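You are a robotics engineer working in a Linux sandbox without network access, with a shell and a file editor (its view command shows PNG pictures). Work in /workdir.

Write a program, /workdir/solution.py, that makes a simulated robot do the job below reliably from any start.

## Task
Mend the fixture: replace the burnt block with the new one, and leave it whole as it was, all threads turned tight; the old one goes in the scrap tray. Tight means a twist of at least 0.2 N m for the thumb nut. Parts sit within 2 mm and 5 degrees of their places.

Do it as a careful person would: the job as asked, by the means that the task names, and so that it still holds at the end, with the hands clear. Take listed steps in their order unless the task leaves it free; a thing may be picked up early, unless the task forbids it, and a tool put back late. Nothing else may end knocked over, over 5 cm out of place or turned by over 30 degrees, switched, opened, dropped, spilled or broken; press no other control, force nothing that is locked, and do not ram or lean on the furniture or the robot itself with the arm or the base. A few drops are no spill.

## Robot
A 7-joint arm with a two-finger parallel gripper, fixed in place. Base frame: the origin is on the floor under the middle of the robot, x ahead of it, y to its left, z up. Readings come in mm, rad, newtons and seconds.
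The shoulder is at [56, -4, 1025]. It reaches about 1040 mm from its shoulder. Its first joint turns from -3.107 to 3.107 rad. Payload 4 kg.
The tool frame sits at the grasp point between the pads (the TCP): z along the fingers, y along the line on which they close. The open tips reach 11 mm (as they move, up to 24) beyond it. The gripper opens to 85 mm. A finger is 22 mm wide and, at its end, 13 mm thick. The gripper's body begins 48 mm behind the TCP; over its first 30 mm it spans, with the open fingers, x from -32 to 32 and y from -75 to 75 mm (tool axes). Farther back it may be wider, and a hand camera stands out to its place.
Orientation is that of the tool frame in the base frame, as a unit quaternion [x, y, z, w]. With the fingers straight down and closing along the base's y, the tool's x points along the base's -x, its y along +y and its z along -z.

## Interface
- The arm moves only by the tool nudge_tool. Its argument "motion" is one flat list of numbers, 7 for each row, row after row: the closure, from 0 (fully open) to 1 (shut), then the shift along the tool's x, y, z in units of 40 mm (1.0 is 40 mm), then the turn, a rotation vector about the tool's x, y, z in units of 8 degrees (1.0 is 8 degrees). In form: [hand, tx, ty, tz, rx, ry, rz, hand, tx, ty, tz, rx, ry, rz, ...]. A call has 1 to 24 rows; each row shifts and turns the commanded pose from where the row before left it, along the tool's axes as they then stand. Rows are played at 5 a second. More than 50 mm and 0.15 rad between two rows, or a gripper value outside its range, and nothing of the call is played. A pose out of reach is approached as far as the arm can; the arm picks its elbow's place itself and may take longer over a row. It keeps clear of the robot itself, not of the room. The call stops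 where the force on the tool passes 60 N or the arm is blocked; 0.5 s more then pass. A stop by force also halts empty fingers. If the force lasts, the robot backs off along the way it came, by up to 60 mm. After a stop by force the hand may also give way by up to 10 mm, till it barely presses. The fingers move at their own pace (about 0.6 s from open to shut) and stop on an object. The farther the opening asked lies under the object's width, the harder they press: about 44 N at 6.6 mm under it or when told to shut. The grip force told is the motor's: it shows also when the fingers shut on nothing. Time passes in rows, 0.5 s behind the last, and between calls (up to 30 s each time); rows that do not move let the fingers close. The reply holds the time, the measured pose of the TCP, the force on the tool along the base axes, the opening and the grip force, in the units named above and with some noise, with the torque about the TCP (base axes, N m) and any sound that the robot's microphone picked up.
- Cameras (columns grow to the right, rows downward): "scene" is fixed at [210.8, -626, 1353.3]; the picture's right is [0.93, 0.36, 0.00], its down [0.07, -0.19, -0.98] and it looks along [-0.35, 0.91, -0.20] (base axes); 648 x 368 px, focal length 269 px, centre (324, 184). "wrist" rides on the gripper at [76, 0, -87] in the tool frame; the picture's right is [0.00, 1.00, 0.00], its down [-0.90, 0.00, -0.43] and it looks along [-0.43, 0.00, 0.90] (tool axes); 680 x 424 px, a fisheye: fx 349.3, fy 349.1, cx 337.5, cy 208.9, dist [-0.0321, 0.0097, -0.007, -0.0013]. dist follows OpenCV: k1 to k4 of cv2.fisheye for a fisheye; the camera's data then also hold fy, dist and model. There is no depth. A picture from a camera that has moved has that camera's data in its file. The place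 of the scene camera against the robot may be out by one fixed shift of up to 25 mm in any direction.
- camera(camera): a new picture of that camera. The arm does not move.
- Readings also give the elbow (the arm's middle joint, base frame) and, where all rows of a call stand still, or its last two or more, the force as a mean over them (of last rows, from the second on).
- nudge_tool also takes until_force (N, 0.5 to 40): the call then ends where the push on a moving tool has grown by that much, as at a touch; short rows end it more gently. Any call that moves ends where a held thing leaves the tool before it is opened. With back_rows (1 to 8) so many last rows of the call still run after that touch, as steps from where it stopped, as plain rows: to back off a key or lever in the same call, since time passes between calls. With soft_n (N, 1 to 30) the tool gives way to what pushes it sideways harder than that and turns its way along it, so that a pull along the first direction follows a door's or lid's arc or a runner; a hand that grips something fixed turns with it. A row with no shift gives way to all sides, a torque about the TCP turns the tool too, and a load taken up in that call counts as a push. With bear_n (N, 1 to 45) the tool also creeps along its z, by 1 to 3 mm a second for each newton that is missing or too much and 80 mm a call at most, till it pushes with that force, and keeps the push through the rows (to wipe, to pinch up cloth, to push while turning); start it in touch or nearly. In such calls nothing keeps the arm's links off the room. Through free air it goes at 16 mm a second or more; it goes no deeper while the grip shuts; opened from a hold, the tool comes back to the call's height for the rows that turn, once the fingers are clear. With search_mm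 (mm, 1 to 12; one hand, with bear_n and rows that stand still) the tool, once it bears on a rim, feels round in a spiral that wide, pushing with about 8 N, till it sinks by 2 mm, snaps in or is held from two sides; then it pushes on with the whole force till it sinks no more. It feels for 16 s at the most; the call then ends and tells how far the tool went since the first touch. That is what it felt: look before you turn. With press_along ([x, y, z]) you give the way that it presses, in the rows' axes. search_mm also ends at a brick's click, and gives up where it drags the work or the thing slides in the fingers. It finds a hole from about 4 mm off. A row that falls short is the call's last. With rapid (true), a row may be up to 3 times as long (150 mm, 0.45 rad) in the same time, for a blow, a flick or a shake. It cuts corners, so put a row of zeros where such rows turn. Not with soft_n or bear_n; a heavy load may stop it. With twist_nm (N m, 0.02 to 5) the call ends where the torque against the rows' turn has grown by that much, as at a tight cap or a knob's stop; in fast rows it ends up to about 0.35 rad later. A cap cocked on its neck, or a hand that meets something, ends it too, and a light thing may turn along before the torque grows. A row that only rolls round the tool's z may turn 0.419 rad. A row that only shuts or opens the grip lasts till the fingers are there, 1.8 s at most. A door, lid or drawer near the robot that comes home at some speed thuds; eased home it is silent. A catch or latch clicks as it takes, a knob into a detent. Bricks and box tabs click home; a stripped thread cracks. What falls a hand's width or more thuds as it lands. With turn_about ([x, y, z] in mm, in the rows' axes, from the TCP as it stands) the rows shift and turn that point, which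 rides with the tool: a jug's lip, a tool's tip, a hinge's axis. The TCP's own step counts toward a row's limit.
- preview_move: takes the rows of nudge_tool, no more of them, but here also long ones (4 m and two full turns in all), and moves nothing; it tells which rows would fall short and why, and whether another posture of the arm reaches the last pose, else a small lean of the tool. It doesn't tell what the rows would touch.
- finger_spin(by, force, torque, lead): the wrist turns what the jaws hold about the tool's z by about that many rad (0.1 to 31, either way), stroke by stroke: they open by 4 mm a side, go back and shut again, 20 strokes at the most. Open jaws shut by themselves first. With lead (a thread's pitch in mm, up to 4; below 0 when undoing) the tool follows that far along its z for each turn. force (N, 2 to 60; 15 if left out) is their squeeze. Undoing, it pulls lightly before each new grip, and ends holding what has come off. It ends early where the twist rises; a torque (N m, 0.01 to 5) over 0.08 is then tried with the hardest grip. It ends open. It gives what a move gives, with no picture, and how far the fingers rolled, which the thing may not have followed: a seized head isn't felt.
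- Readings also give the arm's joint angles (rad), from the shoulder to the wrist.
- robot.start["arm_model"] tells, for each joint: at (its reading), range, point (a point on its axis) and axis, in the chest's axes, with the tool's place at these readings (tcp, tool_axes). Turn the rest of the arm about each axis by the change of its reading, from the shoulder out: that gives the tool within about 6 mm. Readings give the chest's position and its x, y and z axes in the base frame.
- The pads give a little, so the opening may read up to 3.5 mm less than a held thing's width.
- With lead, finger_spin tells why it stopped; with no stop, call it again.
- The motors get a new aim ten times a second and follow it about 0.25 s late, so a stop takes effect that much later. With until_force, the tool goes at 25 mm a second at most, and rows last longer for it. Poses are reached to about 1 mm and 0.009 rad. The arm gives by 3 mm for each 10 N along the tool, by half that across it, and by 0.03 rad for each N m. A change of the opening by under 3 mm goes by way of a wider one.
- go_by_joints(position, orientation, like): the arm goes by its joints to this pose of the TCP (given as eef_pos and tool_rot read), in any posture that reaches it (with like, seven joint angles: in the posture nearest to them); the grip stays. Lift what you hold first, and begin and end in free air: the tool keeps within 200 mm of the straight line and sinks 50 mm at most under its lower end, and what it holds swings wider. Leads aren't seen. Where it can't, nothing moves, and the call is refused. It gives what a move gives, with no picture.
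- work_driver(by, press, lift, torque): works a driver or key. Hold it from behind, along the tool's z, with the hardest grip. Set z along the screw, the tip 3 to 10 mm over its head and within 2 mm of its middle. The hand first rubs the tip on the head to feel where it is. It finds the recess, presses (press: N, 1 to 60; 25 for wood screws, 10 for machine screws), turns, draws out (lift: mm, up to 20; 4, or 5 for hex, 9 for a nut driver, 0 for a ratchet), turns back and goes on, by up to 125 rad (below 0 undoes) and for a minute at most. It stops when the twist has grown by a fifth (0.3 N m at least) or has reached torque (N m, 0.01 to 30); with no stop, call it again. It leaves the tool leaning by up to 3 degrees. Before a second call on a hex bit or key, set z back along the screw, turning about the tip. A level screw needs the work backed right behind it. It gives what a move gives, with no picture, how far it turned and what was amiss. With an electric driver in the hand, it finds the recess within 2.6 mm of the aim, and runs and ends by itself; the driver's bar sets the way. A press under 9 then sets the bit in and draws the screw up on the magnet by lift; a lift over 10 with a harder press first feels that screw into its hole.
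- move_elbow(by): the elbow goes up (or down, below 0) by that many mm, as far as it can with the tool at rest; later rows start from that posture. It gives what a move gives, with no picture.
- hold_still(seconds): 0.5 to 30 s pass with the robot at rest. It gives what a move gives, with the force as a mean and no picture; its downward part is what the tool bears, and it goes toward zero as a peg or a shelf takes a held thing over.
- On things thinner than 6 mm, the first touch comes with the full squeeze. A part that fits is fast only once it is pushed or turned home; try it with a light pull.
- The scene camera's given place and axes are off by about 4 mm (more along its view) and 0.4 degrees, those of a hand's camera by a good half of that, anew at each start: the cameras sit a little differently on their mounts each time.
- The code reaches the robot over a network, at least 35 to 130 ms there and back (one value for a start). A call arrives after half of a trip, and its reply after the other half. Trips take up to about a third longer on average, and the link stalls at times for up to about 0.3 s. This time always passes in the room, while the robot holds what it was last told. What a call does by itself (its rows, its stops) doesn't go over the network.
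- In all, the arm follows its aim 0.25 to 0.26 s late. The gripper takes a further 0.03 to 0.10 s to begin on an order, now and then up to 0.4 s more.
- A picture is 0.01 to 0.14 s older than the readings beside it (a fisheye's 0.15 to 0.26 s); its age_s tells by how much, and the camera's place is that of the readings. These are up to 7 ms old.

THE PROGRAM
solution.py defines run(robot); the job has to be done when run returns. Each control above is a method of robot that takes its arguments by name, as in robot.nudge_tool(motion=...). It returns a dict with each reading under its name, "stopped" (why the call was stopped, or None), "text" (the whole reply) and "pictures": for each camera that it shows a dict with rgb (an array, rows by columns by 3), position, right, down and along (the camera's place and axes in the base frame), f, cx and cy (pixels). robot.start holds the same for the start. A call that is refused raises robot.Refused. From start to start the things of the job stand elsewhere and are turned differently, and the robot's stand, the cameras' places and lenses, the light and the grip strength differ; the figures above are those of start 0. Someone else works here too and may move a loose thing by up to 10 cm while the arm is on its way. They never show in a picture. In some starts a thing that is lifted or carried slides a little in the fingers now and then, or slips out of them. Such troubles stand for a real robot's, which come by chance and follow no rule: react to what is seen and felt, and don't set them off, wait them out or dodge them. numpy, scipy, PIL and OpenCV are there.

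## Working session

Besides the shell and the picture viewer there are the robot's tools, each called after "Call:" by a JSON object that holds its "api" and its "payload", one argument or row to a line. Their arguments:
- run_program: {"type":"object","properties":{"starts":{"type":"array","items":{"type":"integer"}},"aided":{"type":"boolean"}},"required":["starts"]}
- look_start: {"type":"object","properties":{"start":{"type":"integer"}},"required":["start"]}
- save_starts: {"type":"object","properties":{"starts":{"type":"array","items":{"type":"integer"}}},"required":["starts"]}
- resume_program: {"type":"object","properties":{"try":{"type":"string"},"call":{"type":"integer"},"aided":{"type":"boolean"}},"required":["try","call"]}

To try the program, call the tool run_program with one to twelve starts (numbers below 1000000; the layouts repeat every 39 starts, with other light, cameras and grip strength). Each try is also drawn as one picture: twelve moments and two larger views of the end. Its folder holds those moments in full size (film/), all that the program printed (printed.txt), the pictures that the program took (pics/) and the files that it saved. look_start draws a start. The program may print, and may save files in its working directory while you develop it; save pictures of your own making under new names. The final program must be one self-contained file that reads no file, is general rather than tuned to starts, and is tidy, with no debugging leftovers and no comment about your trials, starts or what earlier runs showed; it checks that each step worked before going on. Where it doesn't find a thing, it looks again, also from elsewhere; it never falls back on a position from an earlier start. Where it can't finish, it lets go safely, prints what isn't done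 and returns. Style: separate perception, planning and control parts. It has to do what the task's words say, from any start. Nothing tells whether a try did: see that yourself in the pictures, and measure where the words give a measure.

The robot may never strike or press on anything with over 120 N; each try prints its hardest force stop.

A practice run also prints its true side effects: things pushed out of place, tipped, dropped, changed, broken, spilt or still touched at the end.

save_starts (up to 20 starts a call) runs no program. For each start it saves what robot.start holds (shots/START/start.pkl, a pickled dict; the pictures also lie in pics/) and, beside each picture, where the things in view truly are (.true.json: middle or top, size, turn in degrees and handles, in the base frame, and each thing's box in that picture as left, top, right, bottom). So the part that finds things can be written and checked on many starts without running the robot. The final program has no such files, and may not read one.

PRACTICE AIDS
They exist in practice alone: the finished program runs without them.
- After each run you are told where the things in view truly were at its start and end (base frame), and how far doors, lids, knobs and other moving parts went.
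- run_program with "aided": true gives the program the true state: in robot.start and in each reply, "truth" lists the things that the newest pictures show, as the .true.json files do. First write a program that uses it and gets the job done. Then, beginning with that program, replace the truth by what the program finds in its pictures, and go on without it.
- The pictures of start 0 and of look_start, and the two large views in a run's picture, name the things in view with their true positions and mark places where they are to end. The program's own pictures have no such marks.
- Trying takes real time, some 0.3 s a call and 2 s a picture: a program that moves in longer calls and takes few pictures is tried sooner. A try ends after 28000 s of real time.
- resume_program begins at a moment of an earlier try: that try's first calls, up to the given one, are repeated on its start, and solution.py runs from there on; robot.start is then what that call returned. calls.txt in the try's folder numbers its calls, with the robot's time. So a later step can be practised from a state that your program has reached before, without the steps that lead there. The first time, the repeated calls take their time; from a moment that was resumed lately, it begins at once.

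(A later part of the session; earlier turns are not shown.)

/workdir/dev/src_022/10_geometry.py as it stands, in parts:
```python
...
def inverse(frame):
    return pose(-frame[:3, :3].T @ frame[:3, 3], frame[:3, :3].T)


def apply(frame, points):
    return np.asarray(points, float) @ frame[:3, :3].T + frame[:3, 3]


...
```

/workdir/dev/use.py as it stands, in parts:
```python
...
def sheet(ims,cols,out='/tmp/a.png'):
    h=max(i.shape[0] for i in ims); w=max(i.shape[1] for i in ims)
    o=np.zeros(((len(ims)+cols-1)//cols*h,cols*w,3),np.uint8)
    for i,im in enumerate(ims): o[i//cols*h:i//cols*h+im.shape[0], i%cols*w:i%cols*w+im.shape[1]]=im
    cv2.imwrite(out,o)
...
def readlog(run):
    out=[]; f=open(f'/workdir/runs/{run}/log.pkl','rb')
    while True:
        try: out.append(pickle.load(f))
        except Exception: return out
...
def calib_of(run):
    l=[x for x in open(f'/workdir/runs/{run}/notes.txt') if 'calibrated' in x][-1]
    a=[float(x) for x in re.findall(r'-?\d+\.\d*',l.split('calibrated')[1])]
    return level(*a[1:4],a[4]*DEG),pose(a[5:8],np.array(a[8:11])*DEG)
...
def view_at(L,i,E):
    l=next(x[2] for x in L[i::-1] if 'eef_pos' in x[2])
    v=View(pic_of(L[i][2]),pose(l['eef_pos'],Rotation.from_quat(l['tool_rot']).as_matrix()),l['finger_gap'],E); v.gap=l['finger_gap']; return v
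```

Call:
{"api": "run_program", "payload": {
  "starts": [47,48,55,57,66,71,75,83],
  "aided": true
}}

```text
start 47: the program ran to its end; ended at 1006 s after 548 calls; force stops 0; side effects: none; picture: runs/025_start47/film.png
truly, at the start (base frame, mm): new block middle [478.0, 590.0, 763.0], turned -61.0 degrees; clamp plate middle [278.0, 603.0, 795.0], turned -45.0 degrees; thumb nut middle [245.0, 636.0, 807.0], turned -45.0 degrees; thumb nut middle [310.0, 571.0, 807.0], turned -45.0 degrees; burnt block middle [278.0, 603.0, 798.0], turned -45.0 degrees; scrap tray top [568.0, 430.0, 754.0], turned -27.0 degrees
truly, at the end (base frame, mm): new block middle [278.0, 603.0, 798.0], turned -45.0 degrees; clamp plate middle [278.0, 603.0, 795.0], turned -45.0 degrees; thumb nut middle [245.0, 636.0, 807.0], turned 171.0 degrees; thumb nut middle [310.0, 571.0, 807.0], turned 166.0 degrees; burnt block middle [582.0, 434.0, 764.0], turned -75.0 degrees; scrap tray top [568.0, 430.0, 754.0], turned -27.0 degrees; scrap tray middle [568.0, 430.0, 765.0], turned -27.0 degrees
The fixture is mended.

start 48: the program ran to its end; ended at 863 s after 461 calls; force stops 0; side effects: none; picture: runs/025_start48/film.png
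truly, at the start (base frame, mm): new block middle [382.0, 349.0, 763.0], turned -154.0 degrees; clamp plate middle [278.0, 462.0, 795.0], turned -45.0 degrees; thumb nut middle [245.0, 494.0, 807.0], turned -45.0 degrees; thumb nut middle [310.0, 429.0, 807.0], turned -45.0 degrees; burnt block middle [278.0, 462.0, 798.0], turned -45.0 degrees; scrap tray top [514.0, 322.0, 754.0], turned -34.0 degrees; scrap tray middle [514.0, 322.0, 765.0], turned -34.0 degrees
truly, at the end (base frame, mm): new block middle [278.0, 462.0, 798.0], turned -45.0 degrees; clamp plate middle [278.0, 462.0, 795.0], turned 135.0 degrees; thumb nut middle [245.0, 494.0, 807.0], turned -129.0 degrees; thumb nut middle [367.0, 500.0, 793.0], turned -135.0 degrees; burnt block middle [515.0, 321.0, 767.0], turned -74.0 degrees; scrap tray top [514.0, 322.0, 754.0], turned -34.0 degrees; scrap tray middle [514.0, 322.0, 765.0], turned -34.0 degrees; leaflet middle [85.0, 775.0, 883.0], turned -32.0 degrees
Stopped: the left thumb nut was not found. Not done: screw on the left thumb nut; screw on the right thumb nut; tighten the left thumb nut; tighten the right thumb nut; confirm that all parts are in their places.

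start 55: the program ran to its end; ended at 594 s after 299 calls; force stops 0; side effects: none; picture: runs/025_start55/film.png
truly, at the start (base frame, mm): new block middle [373.0, 497.0, 763.0], turned 13.0 degrees; clamp plate middle [207.0, 532.0, 795.0], turned -45.0 degrees; thumb nut middle [175.0, 565.0, 807.0], turned -45.0 degrees; thumb nut middle [240.0, 500.0, 807.0], turned -45.0 degrees; burnt block middle [207.0, 532.0, 798.0], turned -45.0 degrees; scrap tray top [481.0, 400.0, 754.0], turned -42.0 degrees; scrap tray middle [481.0, 400.0, 765.0], turned -42.0 degrees
truly, at the end (base frame, mm): new block middle [373.0, 497.0, 763.0], turned 13.0 degrees; clamp plate middle [241.0, 569.0, 796.0], turned -45.0 degrees; thumb nut middle [245.0, 621.0, 793.0], turned -132.0 degrees; thumb nut middle [296.0, 570.0, 793.0], turned -138.0 degrees; burnt block middle [259.0, 513.0, 799.0], turned -43.0 degrees; scrap tray top [481.0, 400.0, 754.0], turned -42.0 degrees; scrap tray middle [481.0, 400.0, 765.0], turned -42.0 degrees
Stopped: the burnt block was not found. Not done: put the burnt block in the scrap tray; put the new block on its pins; put the clamp plate back; screw on the left thumb nut; screw on the right thumb nut; tighten the left thumb nut; tighten the right thumb nut; confirm that all parts are in their places.

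start 57: the program ran to its end; ended at 374 s after 180 calls; force stops 0; side effects: none; picture: runs/025_start57/film.png
truly, at the start (base frame, mm): new block middle [302.0, 305.0, 763.0], turned 156.0 degrees; clamp plate middle [207.0, 462.0, 795.0], turned -45.0 degrees; thumb nut middle [175.0, 494.0, 807.0], turned -45.0 degrees; thumb nut middle [240.0, 429.0, 807.0], turned -45.0 degrees; burnt block middle [207.0, 462.0, 798.0], turned -45.0 degrees; scrap tray top [411.0, 375.0, 754.0], turned -102.0 degrees; scrap tray middle [411.0, 375.0, 765.0], turned -102.0 degrees
truly, at the end (base frame, mm): new block middle [302.0, 305.0, 763.0], turned 156.0 degrees; clamp plate middle [207.0, 462.0, 795.0], turned -45.0 degrees; thumb nut middle [245.0, 550.0, 793.0], turned -141.0 degrees; thumb nut middle [282.0, 527.0, 793.0], turned 143.0 degrees; burnt block middle [207.0, 462.0, 798.0], turned -45.0 degrees; scrap tray top [411.0, 375.0, 754.0], turned -102.0 degrees; scrap tray middle [411.0, 375.0, 765.0], turned -102.0 degrees
Stopped: the right thumb nut was not found. Not done: take off the right thumb nut; take off the clamp plate; put the burnt block in the scrap tray; put the new block on its pins; put the clamp plate back; screw on the left thumb nut; screw on the right thumb nut; tighten the left thumb nut; tighten the right thumb nut; confirm that all parts are in their places.

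start 66: the program ran to its end; ended at 980 s after 539 calls; force stops 0; side effects: none; picture: runs/025_start66/film.png
truly, at the start (base frame, mm): new block middle [296.0, 445.0, 763.0], turned 22.0 degrees; clamp plate middle [207.0, 532.0, 795.0], turned -45.0 degrees; thumb nut middle [175.0, 565.0, 807.0], turned -45.0 degrees; thumb nut middle [240.0, 500.0, 807.0], turned -45.0 degrees; burnt block middle [207.0, 532.0, 798.0], turned -45.0 degrees; scrap tray top [464.0, 427.0, 754.0], turned -45.0 degrees
truly, at the end (base frame, mm): new block middle [207.0, 533.0, 798.0], turned -45.0 degrees; clamp plate middle [207.0, 533.0, 795.0], turned -45.0 degrees; thumb nut middle [175.0, 565.0, 807.0], turned 168.0 degrees; thumb nut middle [240.0, 500.0, 807.0], turned 171.0 degrees; burnt block middle [476.0, 433.0, 764.0], turned -74.0 degrees; scrap tray top [464.0, 427.0, 754.0], turned -45.0 degrees; scrap tray middle [464.0, 427.0, 765.0], turned -45.0 degrees
The fixture is mended.

start 71: the program ran to its end; ended at 1107 s after 623 calls; force stops 0; side effects: none; picture: runs/025_start71/film.png
truly, at the start (base frame, mm): new block middle [105.0, 768.0, 763.0], turned -94.0 degrees; clamp plate middle [136.0, 603.0, 795.0], turned -45.0 degrees; thumb nut middle [104.0, 636.0, 807.0], turned -45.0 degrees; thumb nut middle [169.0, 571.0, 807.0], turned -45.0 degrees; burnt block middle [136.0, 603.0, 798.0], turned -45.0 degrees; scrap tray top [342.0, 490.0, 754.0], turned -42.0 degrees; scrap tray middle [342.0, 490.0, 765.0], turned -42.0 degrees
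truly, at the end (base frame, mm): new block middle [136.0, 603.0, 798.0], turned -45.0 degrees; clamp plate middle [136.0, 603.0, 795.0], turned -45.0 degrees; thumb nut middle [104.0, 636.0, 807.0], turned -146.0 degrees; thumb nut middle [169.0, 571.0, 808.0], turned -138.0 degrees; burnt block middle [355.0, 496.0, 764.0], turned -75.0 degrees; scrap tray top [342.0, 491.0, 754.0], turned -42.0 degrees; scrap tray middle [342.0, 491.0, 765.0], turned -42.0 degrees
Stopped: the right thumb nut was not found. Not done: screw on the right thumb nut; tighten the left thumb nut; tighten the right thumb nut; confirm that all parts are in their places.

start 75: the program ran to its end; ended at 589 s after 270 calls; force stops 0; side effects: fx burnt was dropped, not set down; picture: runs/025_start75/film.png
truly, at the start (base frame, mm): new block middle [248.0, 480.0, 763.0], turned 94.0 degrees; clamp plate middle [136.0, 603.0, 795.0], turned -45.0 degrees; thumb nut middle [104.0, 636.0, 807.0], turned -45.0 degrees; thumb nut middle [169.0, 571.0, 807.0], turned -45.0 degrees; burnt block middle [136.0, 603.0, 798.0], turned -45.0 degrees; scrap tray top [354.0, 545.0, 754.0], turned -48.0 degrees; scrap tray middle [354.0, 545.0, 765.0], turned -48.0 degrees
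truly, at the end (base frame, mm): new block middle [248.0, 480.0, 763.0], turned 94.0 degrees; clamp plate middle [173.0, 639.0, 796.0], turned -45.0 degrees; thumb nut middle [176.0, 694.0, 793.0], turned -139.0 degrees; thumb nut middle [226.0, 643.0, 793.0], turned -130.0 degrees; burnt block middle [274.0, 599.0, 760.0], turned -174.0 degrees; scrap tray top [355.0, 545.0, 754.0], turned -48.0 degrees; scrap tray middle [355.0, 545.0, 765.0], turned -48.0 degrees
Stopped: the burnt block was not found. Not done: put the burnt block in the scrap tray; put the new block on its pins; put the clamp plate back; screw on the left thumb nut; screw on the right thumb nut; tighten the left thumb nut; tighten the right thumb nut; confirm that all parts are in their places.

start 83: the program ran to its end; ended at 469 s after 215 calls; force stops 0; side effects: none; picture: runs/025_start83/film.png
truly, at the start (base frame, mm): new block middle [448.0, 596.0, 763.0], turned -71.0 degrees; clamp plate middle [278.0, 603.0, 795.0], turned -45.0 degrees; thumb nut middle [245.0, 636.0, 807.0], turned -45.0 degrees; thumb nut middle [310.0, 571.0, 807.0], turned -45.0 degrees; burnt block middle [278.0, 603.0, 798.0], turned -45.0 degrees; scrap tray top [568.0, 490.0, 754.0], turned -61.0 degrees
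truly, at the end (base frame, mm): new block middle [448.0, 596.0, 763.0], turned -71.0 degrees; clamp plate middle [220.0, 578.0, 754.0], turned -46.0 degrees; thumb nut middle [315.0, 692.0, 793.0], turned -136.0 degrees; thumb nut middle [366.0, 640.0, 793.0], turned -140.0 degrees; burnt block middle [278.0, 603.0, 798.0], turned -45.0 degrees; scrap tray top [568.0, 490.0, 754.0], turned -61.0 degrees; scrap tray middle [568.0, 490.0, 765.0], turned -61.0 degrees
Stopped: the clamp plate was not found. Not done: take off the clamp plate; put the burnt block in the scrap tray; put the new block on its pins; put the clamp plate back; screw on the left thumb nut; screw on the right thumb nut; tighten the left thumb nut; tighten the right thumb nut; confirm that all parts are in their places.
```

```bash
cd /workdir && for s in 48 55 57 71 75 83; do echo "=== $s"; awk '/DROP/{f=1} f' runs/025_start$s/notes.txt | grep -v "^\[[0-9]*\] \(turn\|KEYS\)" | sed 's/ t: .*//' | cut -c1-175 | tail -32; done
```

```text
=== 48
[352] spot clamp plate as expected 0.94 (0.0,49.4,7.4 yaw -0.2 tilt 0.4 ends 0)
[355] pick clamp plate (0.5,49.5,25.1 yaw 179.8 tilt 179.9 ends -0) 35.90 42.80
[358] MISHAP the part left the fingers
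[373] spot left thumb nut as expected 0.96 (-36.2,88.1,0.3 yaw -90.2 tilt 0.1 ends 0)
[373] spot right thumb nut as expected 0.96 (35.3,90.3,0.0 yaw 45.0 tilt 0.0 ends -0)
[373] lying [2.84 2.84 2.84] 0.84 1 [0.87 0.87 0.88 0.89]
[373] examined clamp plate (0.3,-0.7,41.5 yaw -0.0 tilt 0.2 ends 0) (-0.1,0.0,6.5 yaw -179.8 tilt 0.7 ends -0)
[373] STEP screw on the left thumb nut 671.90
[376] spot left thumb nut as expected 0.90 (-36.2,88.2,0.5 yaw -90.2 tilt 0.1 ends 0)
[382] pick left thumb nut (-35.6,88.1,28.5 yaw 95.1 tilt 180.0 ends 0) 26.30 37.10
[385] DROP left thumb nut (-40.1,44.1,37.1 yaw -90.2 tilt 0.1 ends 0)
[387] MISHAP probe drop
[404] spot right thumb nut as expected 0.95 (35.5,90.3,0.0 yaw 45.0 tilt 0.0 ends -0)
[404] lying [1.74 0.93 0.71] 0.81 178 [0.5  0.51 0.54 0.56]
[404] examined left thumb nut (-40.0,44.4,36.8 yaw -90.2 tilt 0.1 ends 0) False
[404] lying [1.93 1.92 1.91] 0.74 3 [0.59 0.67 0.72 0.77]
[404] examined left thumb nut (-6.0,46.5,0.0 yaw 45.0 tilt 0.0 ends -0) (0.5,43.8,-6.8 yaw 95.5 tilt 2.7 ends -2)
[409] pick left thumb nut (-0.0,44.0,25.7 yaw 107.9 tilt 179.8 ends -0) 26.40 37.70
[415] grip left thumb nut [-0.34 -0.04 31.14] [-0.03 -0.04 -1.36] [-0.02  0.5  -0.  ]
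[417] hover (-45.9,-0.0,28.5 yaw -90.3 tilt 0.1 ends 0) [-0.7, -0.2, -0.7]
[420] grip left thumb nut [-0.5  -0.72 31.26] [-0.17 -0.68  0.13] [-0.06  0.22 -0.01]
[420] lowered (-46.4,0.3,15.5 yaw -90.2 tilt 0.1 ends -0) [0.8, -0.5, -0.1]
[424] spot left thumb nut [(0.31, '(-48.6,-2.6,20.3 yaw -90.2 tilt 0.0 ends -0)'), (0.51, '(-46.0,0.7,0.1 yaw 45.0 tilt 0.0 ends -0)')]
[437] spot right thumb nut as expected 0.92 (35.2,90.3,0.0 yaw 45.0 tilt 0.0 ends -0)
[437] lying [1.54 1.54 1.54] 0.71 179 [0.49 0.49 0.51 0.52]
[437] examined left thumb nut (-46.4,0.3,20.3 yaw -90.2 tilt 0.0 ends -0) False
[437] lying [1.55 1.54 1.54] 0.70 179 [0.49 0.5  0.52 0.53]
[437] examined left thumb nut (-39.0,14.1,-35.0 yaw 45.0 tilt 0.0 ends -0) False
[437] lying [1.55 1.54 1.54] 0.70 179 [0.49 0.5  0.51 0.52]
[437] examined left thumb nut (-61.2,6.6,-35.0 yaw 45.0 tilt 0.0 ends -0) False
[437] lying [1.54 1.54 1.53] 0.70 179 [0.49 0.5  0.5  0.52]
[437] examined left thumb nut (-51.7,-15.6,-35.0 yaw 45.0 tilt 0.0 ends -0) False
=== 55
[222] pick burnt block (0.3,-0.9,31.2 yaw 179.9 tilt 179.7 ends -0) 18.10 44.90
[225] DROP burnt block (34.9,7.7,39.0 yaw -3.6 tilt 0.5 ends -0)
[227] MISHAP probe drop
[234] tray (288.0,100.4,-35.0 yaw -179.7 tilt 0.0 ends 0)
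[234] in the tray 23.23
[250] spot left thumb nut [(0.0, '(-35.4,89.3,0.2 yaw -89.6 tilt 0.1 ends -0)')]
[250] spot left thumb nut [(0.75, '(-35.2,89.3,0.2 yaw -89.6 tilt 0.1 ends -0)'), (0.76, '(-35.2,89.3,0.0 yaw 45.3 tilt 0.0 ends 0)')]
[250] spot right thumb nut [(0.71, '(36.5,89.7,0.1 yaw -89.9 tilt 0.0 ends -0)'), (0.7, '(36.5,89.8,-0.0 yaw 45.3 tilt 0.0 ends -0)')]
[250] lying [1.47 1.45 1.45] 0.45 75 [0.8  0.88 0.89 0.89]
[250] examined burnt block (34.7,8.2,39.0 yaw -3.6 tilt 0.5 ends -0) False
[250] lying [1.47 1.47 1.1 ] 0.45 75 [0.8  0.88 0.89 0.89]
[250] examined burnt block (51.6,10.4,-0.0 yaw -179.7 tilt 0.0 ends 0) False
[250] lying [1.38 1.1  1.06] 0.36 62 [0.69 0.78 0.79 0.82]
[250] examined burnt block (42.0,26.3,-0.0 yaw 75.3 tilt 0.0 ends 0) False
[250] lying [0.94 0.87 0.86] 0.23 2 [0.53 0.58 0.68 0.71]
[250] examined burnt block (21.9,27.2,-35.0 yaw -172.2 tilt 0.0 ends 0) False
[274] spot left thumb nut [(0.0, '(-35.2,89.3,0.0 yaw 45.3 tilt 0.0 ends 0)')]
[274] spot left thumb nut [(0.0, '(-35.2,89.3,0.0 yaw 45.3 tilt 0.0 ends 0)')]
[274] spot left thumb nut [(0.0, '(-35.2,89.3,0.0 yaw 45.3 tilt 0.0 ends 0)')]
[274] spot left thumb nut [(0.0, '(-35.2,89.3,0.0 yaw 45.3 tilt 0.0 ends 0)')]
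[274] spot right thumb nut [(0.0, '(36.5,89.7,0.1 yaw -89.9 tilt 0.0 ends -0)'), (0.0, '(40.7,90.5,0.0 yaw 45.3 tilt 0.0 ends 0)')]
[274] spot right thumb nut [(0.0, '(36.5,89.7,0.1 yaw -89.9 tilt 0.0 ends -0)'), (0.0, '(40.7,98.9,0.0 yaw 45.3 tilt 0.0 ends 0)')]
[274] spot right thumb nut [(0.0, '(36.5,89.7,0.1 yaw -89.9 tilt 0.0 ends -0)')]
[274] spot right thumb nut [(0.0, '(36.5,89.7,0.1 yaw -89.9 tilt 0.0 ends -0)')]
[274] lying [1.15 1.12 1.11] 0.45 70 [0.   0.   0.   0.01]
[274] examined burnt block (266.3,27.6,-35.0 yaw -142.2 tilt 0.0 ends 0) False
[297] spot left thumb nut [(0.0, '(-35.2,89.3,0.0 yaw 45.3 tilt 0.0 ends 0)')]
[297] spot left thumb nut [(0.0, '(-35.2,89.3,0.0 yaw 45.3 tilt 0.0 ends 0)')]
[297] spot left thumb nut as expected 0.83 (-34.3,89.5,0.1 yaw 45.3 tilt 0.1 ends 0)
[297] spot right thumb nut as expected 0.82 (36.7,89.5,0.1 yaw -89.9 tilt 0.0 ends -0)
[297] lying [1.36 1.32 1.3 ] 0.31 88 [0.09 0.27 0.57 0.6 ]
[297] examined burnt block (30.4,-82.8,-35.0 yaw -179.7 tilt 0.0 ends 0) False
=== 57
[128] DROP right thumb nut (38.6,66.7,34.2 yaw -89.9 tilt 0.2 ends 0)
[130] MISHAP probe drop
[145] spot left thumb nut as expected 0.97 (-35.7,89.6,0.2 yaw -99.8 tilt 0.0 ends -0)
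[145] lying [0.41 0.38 0.38] 0.74 76 [0. 0. 0. 0.]
[145] examined right thumb nut (38.6,66.7,34.1 yaw -89.9 tilt 0.3 ends 0) False
[145] lying [1.38 1.35 1.35] 0.76 179 [0.31 0.34 0.36 0.37]
[145] examined right thumb nut (13.1,94.2,0.0 yaw 45.0 tilt 0.0 ends 0) False
[161] spot left thumb nut as expected 0.93 (-35.6,89.1,0.3 yaw -99.8 tilt 0.0 ends -0)
[161] lying [1.41 1.41 1.41] 0.68 3 [0.37 0.43 0.43 0.46]
[161] examined right thumb nut (7.8,100.2,0.0 yaw 45.0 tilt 0.0 ends 0) False
=== 71
[437] spot left thumb nut as expected 0.85 (-46.2,0.3,20.3 yaw -100.0 tilt 0.0 ends -0)
[478] STEP screw on the right thumb nut 848.10
[483] spot right thumb nut as expected 0.89 (34.9,91.7,0.2 yaw -89.8 tilt 0.1 ends 0)
[489] pick right thumb nut (34.5,91.6,27.6 yaw 75.7 tilt 179.7 ends 0) 26.50 39.40
[492] DROP right thumb nut (39.2,46.6,37.5 yaw -90.2 tilt 0.1 ends 0)
[494] MISHAP probe drop
[510] lying [0.48 0.46 0.45] 0.41 93 [0. 0. 0. 0.]
[510] examined right thumb nut (39.3,46.8,36.9 yaw -90.2 tilt 0.2 ends 0) False
[528] lying [2.05 2.05 2.02] 0.76 3 [0.66 0.67 0.67 0.69]
[528] examined right thumb nut (-21.2,48.6,0.0 yaw 44.9 tilt 0.0 ends -0) (-22.3,48.1,-7.3 yaw 10.7 tilt 3.4 ends 2)
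[528] pinches -7.5 -7.4 -7.0 -7.4 -6.9 -7.2 -6.4 -7.2 -6.8 -6.9
[528] pinch (-20.0,51.6,26.6 yaw 37.8 tilt 178.3 ends -0) 34.77 -7.49
[538] pinched (-19.8,51.5,26.4 yaw 37.7 tilt 178.2 ends -0) 26.70 41.50 [0.2, 1.2, 0.5]
[538] lay out (39.3,92.3,34.0 yaw 37.1 tilt 180.0 ends -0) (36.3,89.9,0.2 yaw -90.0 tilt 1.8 ends 1)
[543] laid (35.2,90.4,-7.6 yaw -90.3 tilt 1.8 ends 1) [0.0, -0.9, 3.2]
[545] MISHAP the right thumb nut had to be laid out first
[561] lying [1.91 1.91 1.89] 0.72 2 [0.64 0.66 0.66 0.7 ]
[561] examined right thumb nut (35.2,90.4,-7.6 yaw -90.3 tilt 1.8 ends 1) (35.0,90.3,-7.1 yaw -162.4 tilt 2.0 ends -1)
[570] pick right thumb nut (35.3,91.5,25.1 yaw 90.4 tilt 180.0 ends -0) 26.80 39.60
[575] grip right thumb nut [-0.88  0.13 31.4 ] [ 0.28  0.13 -0.85] [0.04 1.2  0.  ]
[580] hover (45.9,-0.0,28.5 yaw -89.9 tilt 0.4 ends -0) [-1.3, -0.2, -0.1]
[583] grip right thumb nut [-0.63  0.19 31.94] [0.25 0.06 0.55] [0.03 0.86 0.  ]
[583] lowered (45.2,-0.4,18.4 yaw -89.9 tilt 1.1 ends -1) [0.6, -0.3, 0.5]
[587] spot right thumb nut [(0.36, '(42.9,1.1,20.4 yaw -89.9 tilt 0.0 ends 0)'), (0.5, '(47.6,-3.9,0.0 yaw 44.9 tilt 0.0 ends -0)')]
[602] lying [1.57 1.56 1.56] 0.79 180 [0.48 0.51 0.52 0.53]
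[602] examined right thumb nut (45.2,-0.4,20.3 yaw -89.9 tilt 0.0 ends 0) False
[602] lying [1.57 1.57 1.56] 0.79 180 [0.48 0.5  0.51 0.52]
[602] examined right thumb nut (30.3,3.9,-35.0 yaw 44.9 tilt 0.0 ends -0) False
[602] lying [1.56 1.56 1.56] 0.79 180 [0.5  0.5  0.52 0.52]
[602] examined right thumb nut (43.0,-17.4,-35.0 yaw 44.9 tilt 0.0 ends -0) False
[602] lying [1.57 1.57 1.57] 0.78 180 [0.48 0.5  0.53 0.53]
[602] examined right thumb nut (62.1,-4.7,-35.0 yaw 44.9 tilt 0.0 ends -0) False
=== 75
[213] DROP burnt block (133.1,104.6,64.2 yaw -17.4 tilt 0.2 ends -0)
[215] MISHAP probe drop
[220] tray (194.8,112.3,-35.0 yaw -179.8 tilt 0.0 ends -0)
[220] in the tray 93.97
[234] spot left thumb nut [(0.0, '(-36.3,92.7,0.1 yaw -99.8 tilt 0.1 ends 0)'), (0.0, '(-37.4,94.4,0.0 yaw 45.2 tilt 0.0 ends 0)')]
[234] spot left thumb nut [(0.0, '(-36.3,92.7,0.1 yaw -99.8 tilt 0.1 ends 0)'), (0.0, '(-36.4,95.5,0.0 yaw 45.2 tilt 0.0 ends 0)')]
[234] spot left thumb nut [(0.0, '(-36.3,92.7,0.1 yaw -99.8 tilt 0.1 ends 0)')]
[234] spot left thumb nut as expected 0.89 (-36.7,92.8,0.1 yaw -99.8 tilt 0.1 ends 0)
[234] spot right thumb nut [(0.0, '(35.0,91.1,0.1 yaw -89.9 tilt 0.0 ends 0)'), (0.0, '(32.9,91.8,0.0 yaw 45.2 tilt 0.0 ends 0)')]
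[234] spot right thumb nut [(0.0, '(35.0,91.1,0.1 yaw -89.9 tilt 0.0 ends 0)')]
[234] spot right thumb nut as expected 0.93 (35.1,91.4,0.1 yaw -89.9 tilt 0.0 ends 0)
[234] lying [1.53 1.48 1.48] 0.50 81 [0. 0. 0. 0.]
[234] examined burnt block (133.2,104.7,64.6 yaw -17.4 tilt 0.4 ends 0) False
[234] lying [1.5  1.49 1.49] 0.41 98 [0.05 0.07 0.08 0.09]
[234] examined burnt block (122.6,115.2,0.0 yaw -142.3 tilt 0.0 ends -0) False
[234] lying [1.49 1.49 1.49] 0.44 99 [0.05 0.07 0.07 0.08]
[234] examined burnt block (116.3,102.5,-35.0 yaw 45.2 tilt 0.0 ends 0) False
[234] lying [1.38 1.38 1.35] 0.42 99 [0.   0.05 0.06 0.13]
[234] examined burnt block (114.2,85.5,0.0 yaw 60.2 tilt 0.0 ends 0) False
[265] spot left thumb nut [(0.0, '(-36.7,92.8,0.1 yaw -99.8 tilt 0.1 ends 0)'), (0.0, '(-37.7,96.7,0.0 yaw 45.2 tilt 0.0 ends 0)')]
[265] spot left thumb nut [(0.0, '(-36.7,92.8,0.1 yaw -99.8 tilt 0.1 ends 0)')]
[265] spot left thumb nut [(0.0, '(-36.7,92.8,0.1 yaw -99.8 tilt 0.1 ends 0)')]
[265] spot left thumb nut [(0.0, '(-36.7,92.8,0.1 yaw -99.8 tilt 0.1 ends 0)')]
[265] spot right thumb nut [(0.0, '(35.1,91.4,0.1 yaw -89.9 tilt 0.0 ends 0)')]
[265] spot right thumb nut [(0.0, '(35.1,91.4,0.1 yaw -89.9 tilt 0.0 ends 0)')]
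[265] spot right thumb nut as expected 0.90 (35.3,90.9,0.1 yaw -89.9 tilt 0.0 ends 0)
[265] lying [1.21 1.2  1.2 ] 0.35 101 [0.34 0.35 0.45 0.78]
[265] examined burnt block (173.3,-81.4,-35.0 yaw -179.8 tilt 0.0 ends -0) False
[265] lying [1.2  1.19 1.17] 0.35 101 [0.35 0.36 0.47 0.78]
[265] examined burnt block (154.2,-81.4,-0.0 yaw -179.8 tilt 0.0 ends -0) False
[265] lying [1.17 1.08 1.03] 0.33 101 [0.35 0.36 0.38 0.75]
[265] examined burnt block (206.1,-80.2,-35.0 yaw -172.3 tilt 0.0 ends -0) False
=== 83
[158] DROP clamp plate (1.4,-1.7,38.6 yaw -0.2 tilt 0.3 ends 0)
[160] MISHAP probe drop
[178] spot left thumb nut as expected 0.86 (-36.5,89.1,0.0 yaw -90.3 tilt 0.0 ends 0)
[178] spot right thumb nut [(0.0, '(35.9,88.7,0.0 yaw -90.3 tilt 0.0 ends 0)'), (0.0, '(35.9,89.4,-0.0 yaw 45.0 tilt 0.0 ends -0)')]
[178] spot right thumb nut as expected 0.89 (36.1,88.5,0.1 yaw -90.3 tilt 0.0 ends -0)
[178] lying [1.18 1.14 1.06] 0.30 86 [0.   0.39 0.49 0.89]
[178] examined clamp plate (1.4,-1.5,38.6 yaw -0.2 tilt 0.3 ends 0) False
[178] lying [2.16 2.14 2.04] 0.49 1 [0.84 0.85 0.86 0.9 ]
[178] examined clamp plate (15.2,-36.5,0.0 yaw 120.0 tilt 0.0 ends -0) False
[207] spot left thumb nut [(0.0, '(-36.5,89.1,0.0 yaw -90.3 tilt 0.0 ends 0)')]
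[207] spot left thumb nut [(0.0, '(-36.5,89.1,0.0 yaw -90.3 tilt 0.0 ends 0)')]
[207] spot left thumb nut [(0.0, '(-36.5,89.1,0.0 yaw -90.3 tilt 0.0 ends 0)')]
[207] spot left thumb nut [(0.0, '(-36.5,89.1,0.0 yaw -90.3 tilt 0.0 ends 0)')]
[207] spot right thumb nut [(0.0, '(36.1,88.5,0.1 yaw -90.3 tilt 0.0 ends -0)')]
[207] spot right thumb nut [(0.0, '(36.1,88.5,0.1 yaw -90.3 tilt 0.0 ends -0)')]
[207] spot right thumb nut [(0.0, '(36.1,88.5,0.1 yaw -90.3 tilt 0.0 ends -0)')]
[207] spot right thumb nut [(0.0, '(36.1,88.5,0.1 yaw -90.3 tilt 0.0 ends -0)')]
[207] lying [1.98 1.96 1.93] 0.21 161 [0.55 0.92 0.93 1.  ]
[207] examined clamp plate (-186.6,-85.1,-35.0 yaw -180.0 tilt 0.0 ends 0) False
[207] lying [1.76 1.75 1.74] 0.06 23 [0.99 0.99 1.   1.  ]
[207] examined clamp plate (-156.9,-121.2,0.0 yaw -180.0 tilt 0.0 ends 0) False
[207] lying [1.91 1.9  1.9 ] 0.21 3 [0.57 0.95 0.99 1.  ]
[207] examined clamp plate (-229.0,-106.4,-35.0 yaw -180.0 tilt 0.0 ends 0) False
[207] lying [1.99 1.98 1.97] 0.19 6 [0.65 0.91 0.98 0.99]
[207] examined clamp plate (-142.1,-106.3,-35.0 yaw -180.0 tilt 0.0 ends 0) False
```

```bash
cd /workdir && cat dev/use.py; cat dev/lying_test.py
```

```text
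import glob,pickle,sys,re,json
for _f in sorted(glob.glob('/workdir/src/*.py')): exec(open(_f).read())
np.set_printoptions(suppress=True,linewidth=170,precision=2)
def note(*a): print(*a)
def oldview(f,err=np.eye(4)):
    L=pickle.load(open(f,'rb')); l=L['last']
    v=View(L['pictures']['wrist'],pose(l['eef_pos'],Rotation.from_quat(l['tool_rot']).as_matrix()),l['finger_gap'],err); v.truth=L.get('truth'); return v
def overlay(v,things,s=3,margin=15,size=None):
    im=cv2.resize(v.rgb[...,::-1].astype(np.uint8),None,fx=s,fy=s,interpolation=cv2.INTER_CUBIC); allp=[]
    for sh,pl in things:
        P=apply(pl,sh.points); ok=edges_in_sight(v,sh,pl,things); uv=v.project(P); allp.append(uv)
        for p in uv[ok]: cv2.circle(im,tuple(np.round((p+0.5)*s-0.5).astype(int).tolist()),1,(0,255,0),-1)
    if margin is None: return im
    a=np.vstack(allp); lo=np.maximum(a.min(0)-margin,0); hi=np.minimum(a.max(0)+margin,[680,424])
    c=im[int(lo[1]*s):int(hi[1]*s),int(lo[0]*s):int(hi[0]*s)]
    return c if c.size else im[:10,:10]
def sheet(ims,cols,out='/tmp/a.png'):
    h=max(i.shape[0] for i in ims); w=max(i.shape[1] for i in ims)
    o=np.zeros(((len(ims)+cols-1)//cols*h,cols*w,3),np.uint8)
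    for i,im in enumerate(ims): o[i//cols*h:i//cols*h+im.shape[0], i%cols*w:i%cols*w+im.shape[1]]=im
    cv2.imwrite(out,o)
def exactF(c):
    U=np.array([1,-1,0])/2**.5; V=np.array([1,1,0])/2**.5; c=np.array(c,float)
    p=(round((c@U+130)/50)*50-130)*U+(round((c@V-523)/50)*50+523)*V
    return level(p[0],p[1],785,-45*DEG)
def readlog(run):
    out=[]; f=open(f'/workdir/runs/{run}/log.pkl','rb')
    while True:
        try: out.append(pickle.load(f))
        except Exception: return out
def pic_of(r):
    p=dict(r['pictures']['wrist']); p['rgb']=cv2.imdecode(p['rgb'],1); return p
def calib_of(run):
    l=[x for x in open(f'/workdir/runs/{run}/notes.txt') if 'calibrated' in x][-1]
    a=[float(x) for x in re.findall(r'-?\d+\.\d*',l.split('calibrated')[1])]
    return level(*a[1:4],a[4]*DEG),pose(a[5:8],np.array(a[8:11])*DEG)
def views_of(run):
    L=readlog(run); F,E=calib_of(run); out={}
    for i,(n,k,r) in enumerate(L):
        if n=='camera':
            l=next(x[2] for x in L[i::-1] if 'eef_pos' in x[2])
            out[i]=View(pic_of(r),pose(l['eef_pos'],Rotation.from_quat(l['tool_rot']).as_matrix()),l['finger_gap'],E); out[i].gap=l['finger_gap']
    return F,out
from scipy.optimize import least_squares
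def dimfit(make,m0,items,reaches=(3,2,2),free=None):
    """items: (view, pose, doubt6, others). make(m)->Shape with fixed sample count"""
    m=np.array(m0,float); X=[np.zeros(6) for _ in items]
    for reach in reaches:
        sh=make(m); obs=[]
        for (v,pl,db,oth),x in zip(items,X):
            p=nudged(pl,x); seen=edges_in_sight(v,sh,p,oth); ic=inverse(v.camera)@p
            px,n=edge_normals(v,ic,sh.points[seen],sh.tangents[seen]); off,c=nearest_edges(v,px,n,reach); ok=c>10
            obs.append((np.nonzero(seen)[0][ok],(px+off[:,None]*n)[ok],n[ok]))
        for _ in range(3):
            P=make(m).points; Pd=[make(m+1e-3*e).points for e in np.eye(len(m))]; N=len(m)+6*len(items); A=np.zeros((N,N)); b=np.zeros(N); R=[]
            for k,((v,pl,db,oth),(idx,q,n)) in enumerate(zip(items,obs)):
                f=lambda P,x:((v.project(apply(nudged(pl,x),P[idx]))-q)*n).sum(1)
                r=f(P,X[k]); J=np.array([(f(p,X[k])-r)/1e-3 for p in Pd]+[(f(P,X[k]+1e-5*e)-r)/1e-5 for e in np.eye(6)]).T
                w=1/(1+(r/(0.25*reach))**2); ii=np.r_[np.arange(len(m)),len(m)+6*k+np.arange(6)]
                A[np.ix_(ii,ii)]+=J.T@(J*w[:,None]); b[ii]+=J.T@(w*r); R.append((idx,r))
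            pr=np.r_[np.full(len(m),1/4.),np.concatenate([1/np.array(i[2],float)**2 for i in items])]
            d=-np.linalg.solve(A+np.diag(pr),b+pr*np.r_[m-m0,np.concatenate(X)]); m+=d[:len(m)]; X=[x+e for x,e in zip(X,d[len(m):].reshape(-1,6))]
    return m,X,R
def crop(v,p,r=70,s=4):
    uv=v.project(np.array([p]))[0]; x,y=np.clip(uv.astype(int),-100,780)
    im=v.rgb[...,::-1].astype(np.uint8); im=cv2.copyMakeBorder(im,500,500,500,500,cv2.BORDER_CONSTANT)
    return cv2.resize(im[y+500-r:y+500+r,x+500-r:x+500+r],None,fx=s,fy=s,interpolation=cv2.INTER_CUBIC)

def view_at(L,i,E):
    l=next(x[2] for x in L[i::-1] if 'eef_pos' in x[2])
    v=View(pic_of(L[i][2]),pose(l['eef_pos'],Rotation.from_quat(l['tool_rot']).as_matrix()),l['finger_gap'],E); v.gap=l['finger_gap']; return v
exec(open('/workdir/dev/use.py').read())
import time
from multiprocessing import Pool
import functools
@functools.lru_cache(1)
def cached(run): return readlog(run)
def one(a):
    run,i,name=a
    out=[]
    globals()['note']=lambda *x: out.append(x)
    L=cached(run); F,E=calib_of(run); ks=[k for k in range(i+1) if L[k][0]=='camera'][-4:]; views=[view_at(L,k,E) for k in ks]
    kind={'clamp plate':PLATE,'new block':NEW_BLOCK}[name]
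    tr=[t for t in L[ks[-1]][2]['truth'] if t['name']==name]
    if not tr: return f'{run} {i} not in view'
    tr=tr[0]; c=np.array(tr['centre'])
    if np.linalg.norm(c[:2]-views[0].tool[:2,3])>70: return f'{run} {i} elsewhere'
    oth=[(BARE_FIXTURE,F)]
    if kind is PLATE: oth+=[(NUT.shape,F@pose((s*36,90,0))) for s in (-1,1)]+[(OLD_BLOCK.shape,F)]
    else: oth+=[(FIXTURE,F)]
    near=np.r_[c[:2]+[4,-5],tr['foot_top_z'][0]+12]; t=time.time()
    p=find_lying(views,[likeness(v,kind,F) for v in views],kind,near,oth)
    if p is None: return f"{run} {i} NONE true tilt {tr['tilt']} {out}"
    return f"{run} {i} err {np.linalg.norm(apply(p,(0,0,kind.top/2))-c):.1f} tilt {tilt(p)/DEG:.0f} true {tr['tilt']} sup {out[-1][2]:.2f} cov {np.median(out[-1][4]):.2f} {time.time()-t:.0f}s"
if __name__=='__main__':
    jobs=[]
    for run in sorted(glob.glob(f'/workdir/runs/{sys.argv[1]}*')):
        run=run.split('/')[-1]; seen=set(); prev=''
        for l in open(f'/workdir/runs/{run}/notes.txt'):
            m=re.match(r'\[(\d+)\] examined (clamp plate|new block)',l)
            if m and m[1] not in seen and (len(sys.argv)<3 or 'DROP' in prev): seen.add(m[1]); jobs.append((run,int(m[1]),m[2]))
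            if 'lying' not in l: prev=l
    for j in jobs: print(one(j),flush=True)
```

```bash
cd /workdir && grep -h "DROP\|left the fingers" runs/025_*/notes.txt | cut -c1-100; cat > /tmp/v.py <<'E'
exec(open('/workdir/dev/use.py').read())
ims=[]
for run,i in (('025_start55',250),('025_start75',234),('025_start83',178)):
    L=readlog(run); F,E=calib_of(run); ks=[k for k in range(i+1) if L[k][0]=='camera'][-4:]
    name='clamp plate' if '83' in run else 'burnt block'
    for k in ks:
        v=view_at(L,k,E); tr=[t for t in L[k][2]['truth'] if t['name']==name]
        print(run,k,tr and (apply(inverse(F),tr[0]['centre']),tr[0].get('tilt')))
        ims.append(cv2.resize(v.rgb[...,::-1].astype(np.uint8),None,fx=0.7,fy=0.7,interpolation=cv2.INTER_AREA))
sheet(ims,4)
E
python3 /tmp/v.py
```

```text
[163] DROP clamp plate (-0.2,0.4,39.5 yaw 0.0 tilt 0.2 ends 0)
[215] DROP burnt block (36.1,12.3,38.7 yaw -3.6 tilt 0.3 ends -0)
[273] DROP new block (134.8,118.8,37.2 yaw 165.8 tilt 1.6 ends 1)
[146] DROP clamp plate (0.5,16.4,40.6 yaw -0.3 tilt 0.2 ends 0)
[253] DROP burnt block (130.2,48.3,55.3 yaw -16.6 tilt 0.3 ends 0)
[310] DROP new block (152.4,-6.1,-23.0 yaw 71.8 tilt 0.3 ends -0)
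[358] MISHAP the part left the fingers t: 655.2 | eef_pos: [277.4, 460.5, 843.8] | tool_rot: [0.383,
[385] DROP left thumb nut (-40.1,44.1,37.1 yaw -90.2 tilt 0.1 ends 0)
[160] DROP clamp plate (-0.8,32.9,38.1 yaw 0.1 tilt 0.1 ends 0)
[225] DROP burnt block (34.9,7.7,39.0 yaw -3.6 tilt 0.5 ends -0)
[128] DROP right thumb nut (38.6,66.7,34.2 yaw -89.9 tilt 0.2 ends 0)
[125] DROP right thumb nut (46.9,0.3,36.9 yaw -90.0 tilt 0.2 ends -0)
[180] DROP clamp plate (-0.3,50.7,17.8 yaw 0.1 tilt 0.1 ends 0)
[207] DROP burnt block (35.9,11.5,40.3 yaw -3.6 tilt 0.1 ends -0)
[274] DROP new block (123.9,1.9,16.2 yaw 66.4 tilt 0.0 ends -0)
[195] DROP clamp plate (0.4,34.6,39.9 yaw 0.1 tilt 0.2 ends 0)
[263] DROP burnt block (34.1,13.0,41.8 yaw -3.8 tilt 0.3 ends 0)
[326] DROP new block (-137.0,95.8,36.3 yaw -176.5 tilt 8.1 ends -2)
[492] DROP right thumb nut (39.2,46.6,37.5 yaw -90.2 tilt 0.1 ends 0)
[151] DROP clamp plate (-0.0,33.5,39.9 yaw 0.1 tilt 0.2 ends -0)
[213] DROP burnt block (133.1,104.6,64.2 yaw -17.4 tilt 0.2 ends -0)
[158] DROP clamp plate (1.4,-1.7,38.6 yaw -0.2 tilt 0.3 ends 0)
025_start55 238 (array([51.05, 22.39, 14.61]), 74)
025_start55 242 (array([51.05, 22.39, 14.61]), 74)
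025_start55 246 (array([51.05, 22.39, 14.61]), 74)
025_start55 250 (array([51.05, 22.39, 14.61]), 74)
025_start75 223 (array([ 99.74,  93.99, -24.78]), 99)
025_start75 227 (array([ 99.74,  93.99, -24.78]), 99)
025_start75 230 (array([ 99.74,  93.99, -24.78]), 99)
025_start75 234 (array([ 99.74,  93.99, -24.78]), 99)
025_start83 166 (array([-22.43, -58.41, -30.94]), 0)
025_start83 170 (array([-22.43, -58.41, -30.94]), 0)
025_start83 174 (array([-22.43, -58.41, -30.94]), 0)
025_start83 178 (array([-22.43, -58.41, -30.94]), 0)
```

View /tmp/a.png

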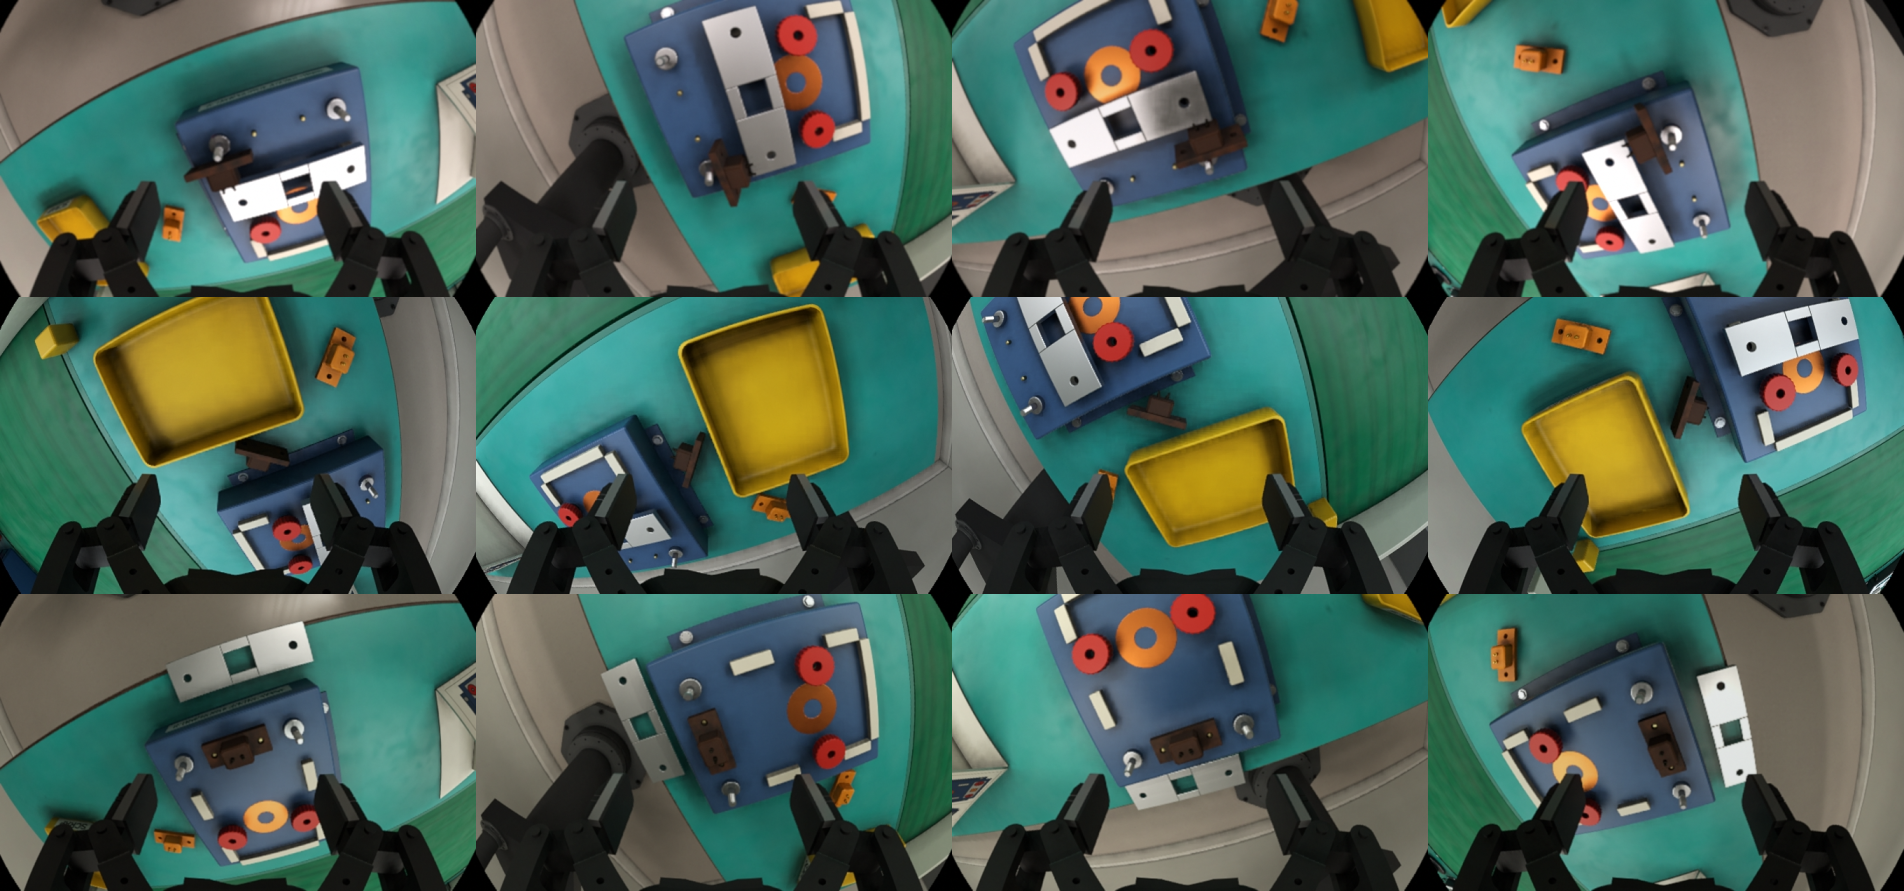

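```bash
cd /workdir && grep -l "examined" runs/*/notes.txt | wc -l; grep -c "examined" runs/*/notes.txt | grep -v ":0"; python3 - <<'E'
exec(open('/workdir/dev/use.py').read())
L=readlog('025_start75'); print(L[234][2]['truth'])
E
```

```text
26
runs/019_start40/notes.txt:12
runs/019_start47/notes.txt:17
runs/019_start55/notes.txt:13
runs/019_start57/notes.txt:14
runs/019_start66/notes.txt:27
runs/019_start71/notes.txt:12
runs/020_start47/notes.txt:10
runs/020_start48/notes.txt:8
runs/020_start55/notes.txt:16
runs/020_start57/notes.txt:10
runs/020_start66/notes.txt:8
runs/020_start71/notes.txt:10
runs/021_start47/notes.txt:68
runs/021_start48/notes.txt:25
runs/021_start55/notes.txt:14
runs/021_start57/notes.txt:21
runs/021_start66/notes.txt:15
runs/021_start71/notes.txt:17
runs/025_start47/notes.txt:3
runs/025_start48/notes.txt:12
runs/025_start55/notes.txt:8
runs/025_start57/notes.txt:3
runs/025_start66/notes.txt:4
runs/025_start71/notes.txt:12
runs/025_start75/notes.txt:9
runs/025_start83/notes.txt:6
[{'name': 'new block', 'centre': [248.0, 480.0, 763.0], 'size': [52.0, 22.0, 26.0], 'yaw': 94.0, 'tilt': 0, 'foot_top_z': [750.0, 776.0]}, {'name': 'clamp plate', 'centre': [173.0, 639.0, 796.0], 'size': [120.0, 36.0, 8.0], 'yaw': -45.0, 'tilt': 0, 'foot_top_z': [792.0, 800.0]}, {'name': 'thumb nut', 'centre': [176.0, 694.0, 793.0], 'size': [27.0, 27.0, 17.0], 'yaw': -139.0, 'tilt': 0, 'foot_top_z': [785.0, 802.0]}, {'name': 'thumb nut', 'centre': [226.0, 643.0, 793.0], 'size': [27.0, 27.0, 17.0], 'yaw': -130.0, 'tilt': 0, 'foot_top_z': [785.0, 802.0]}, {'name': 'burnt block', 'centre': [274.0, 599.0, 760.0], 'size': [52.0, 22.0, 26.0], 'yaw': -174.0, 'tilt': 99, 'foot_top_z': [747.0, 773.0]}, {'name': 'scrap tray', 'top': [355.0, 545.0, 754.0], 'size': [114.0, 144.0], 'yaw':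 -48.0}, {'name': 'scrap tray', 'centre': [355.0, 545.0, 765.0], 'size': [120.0, 150.0, 30.0], 'yaw': -48.0, 'tilt': 0, 'foot_top_z': [750.0, 780.0]}]
```

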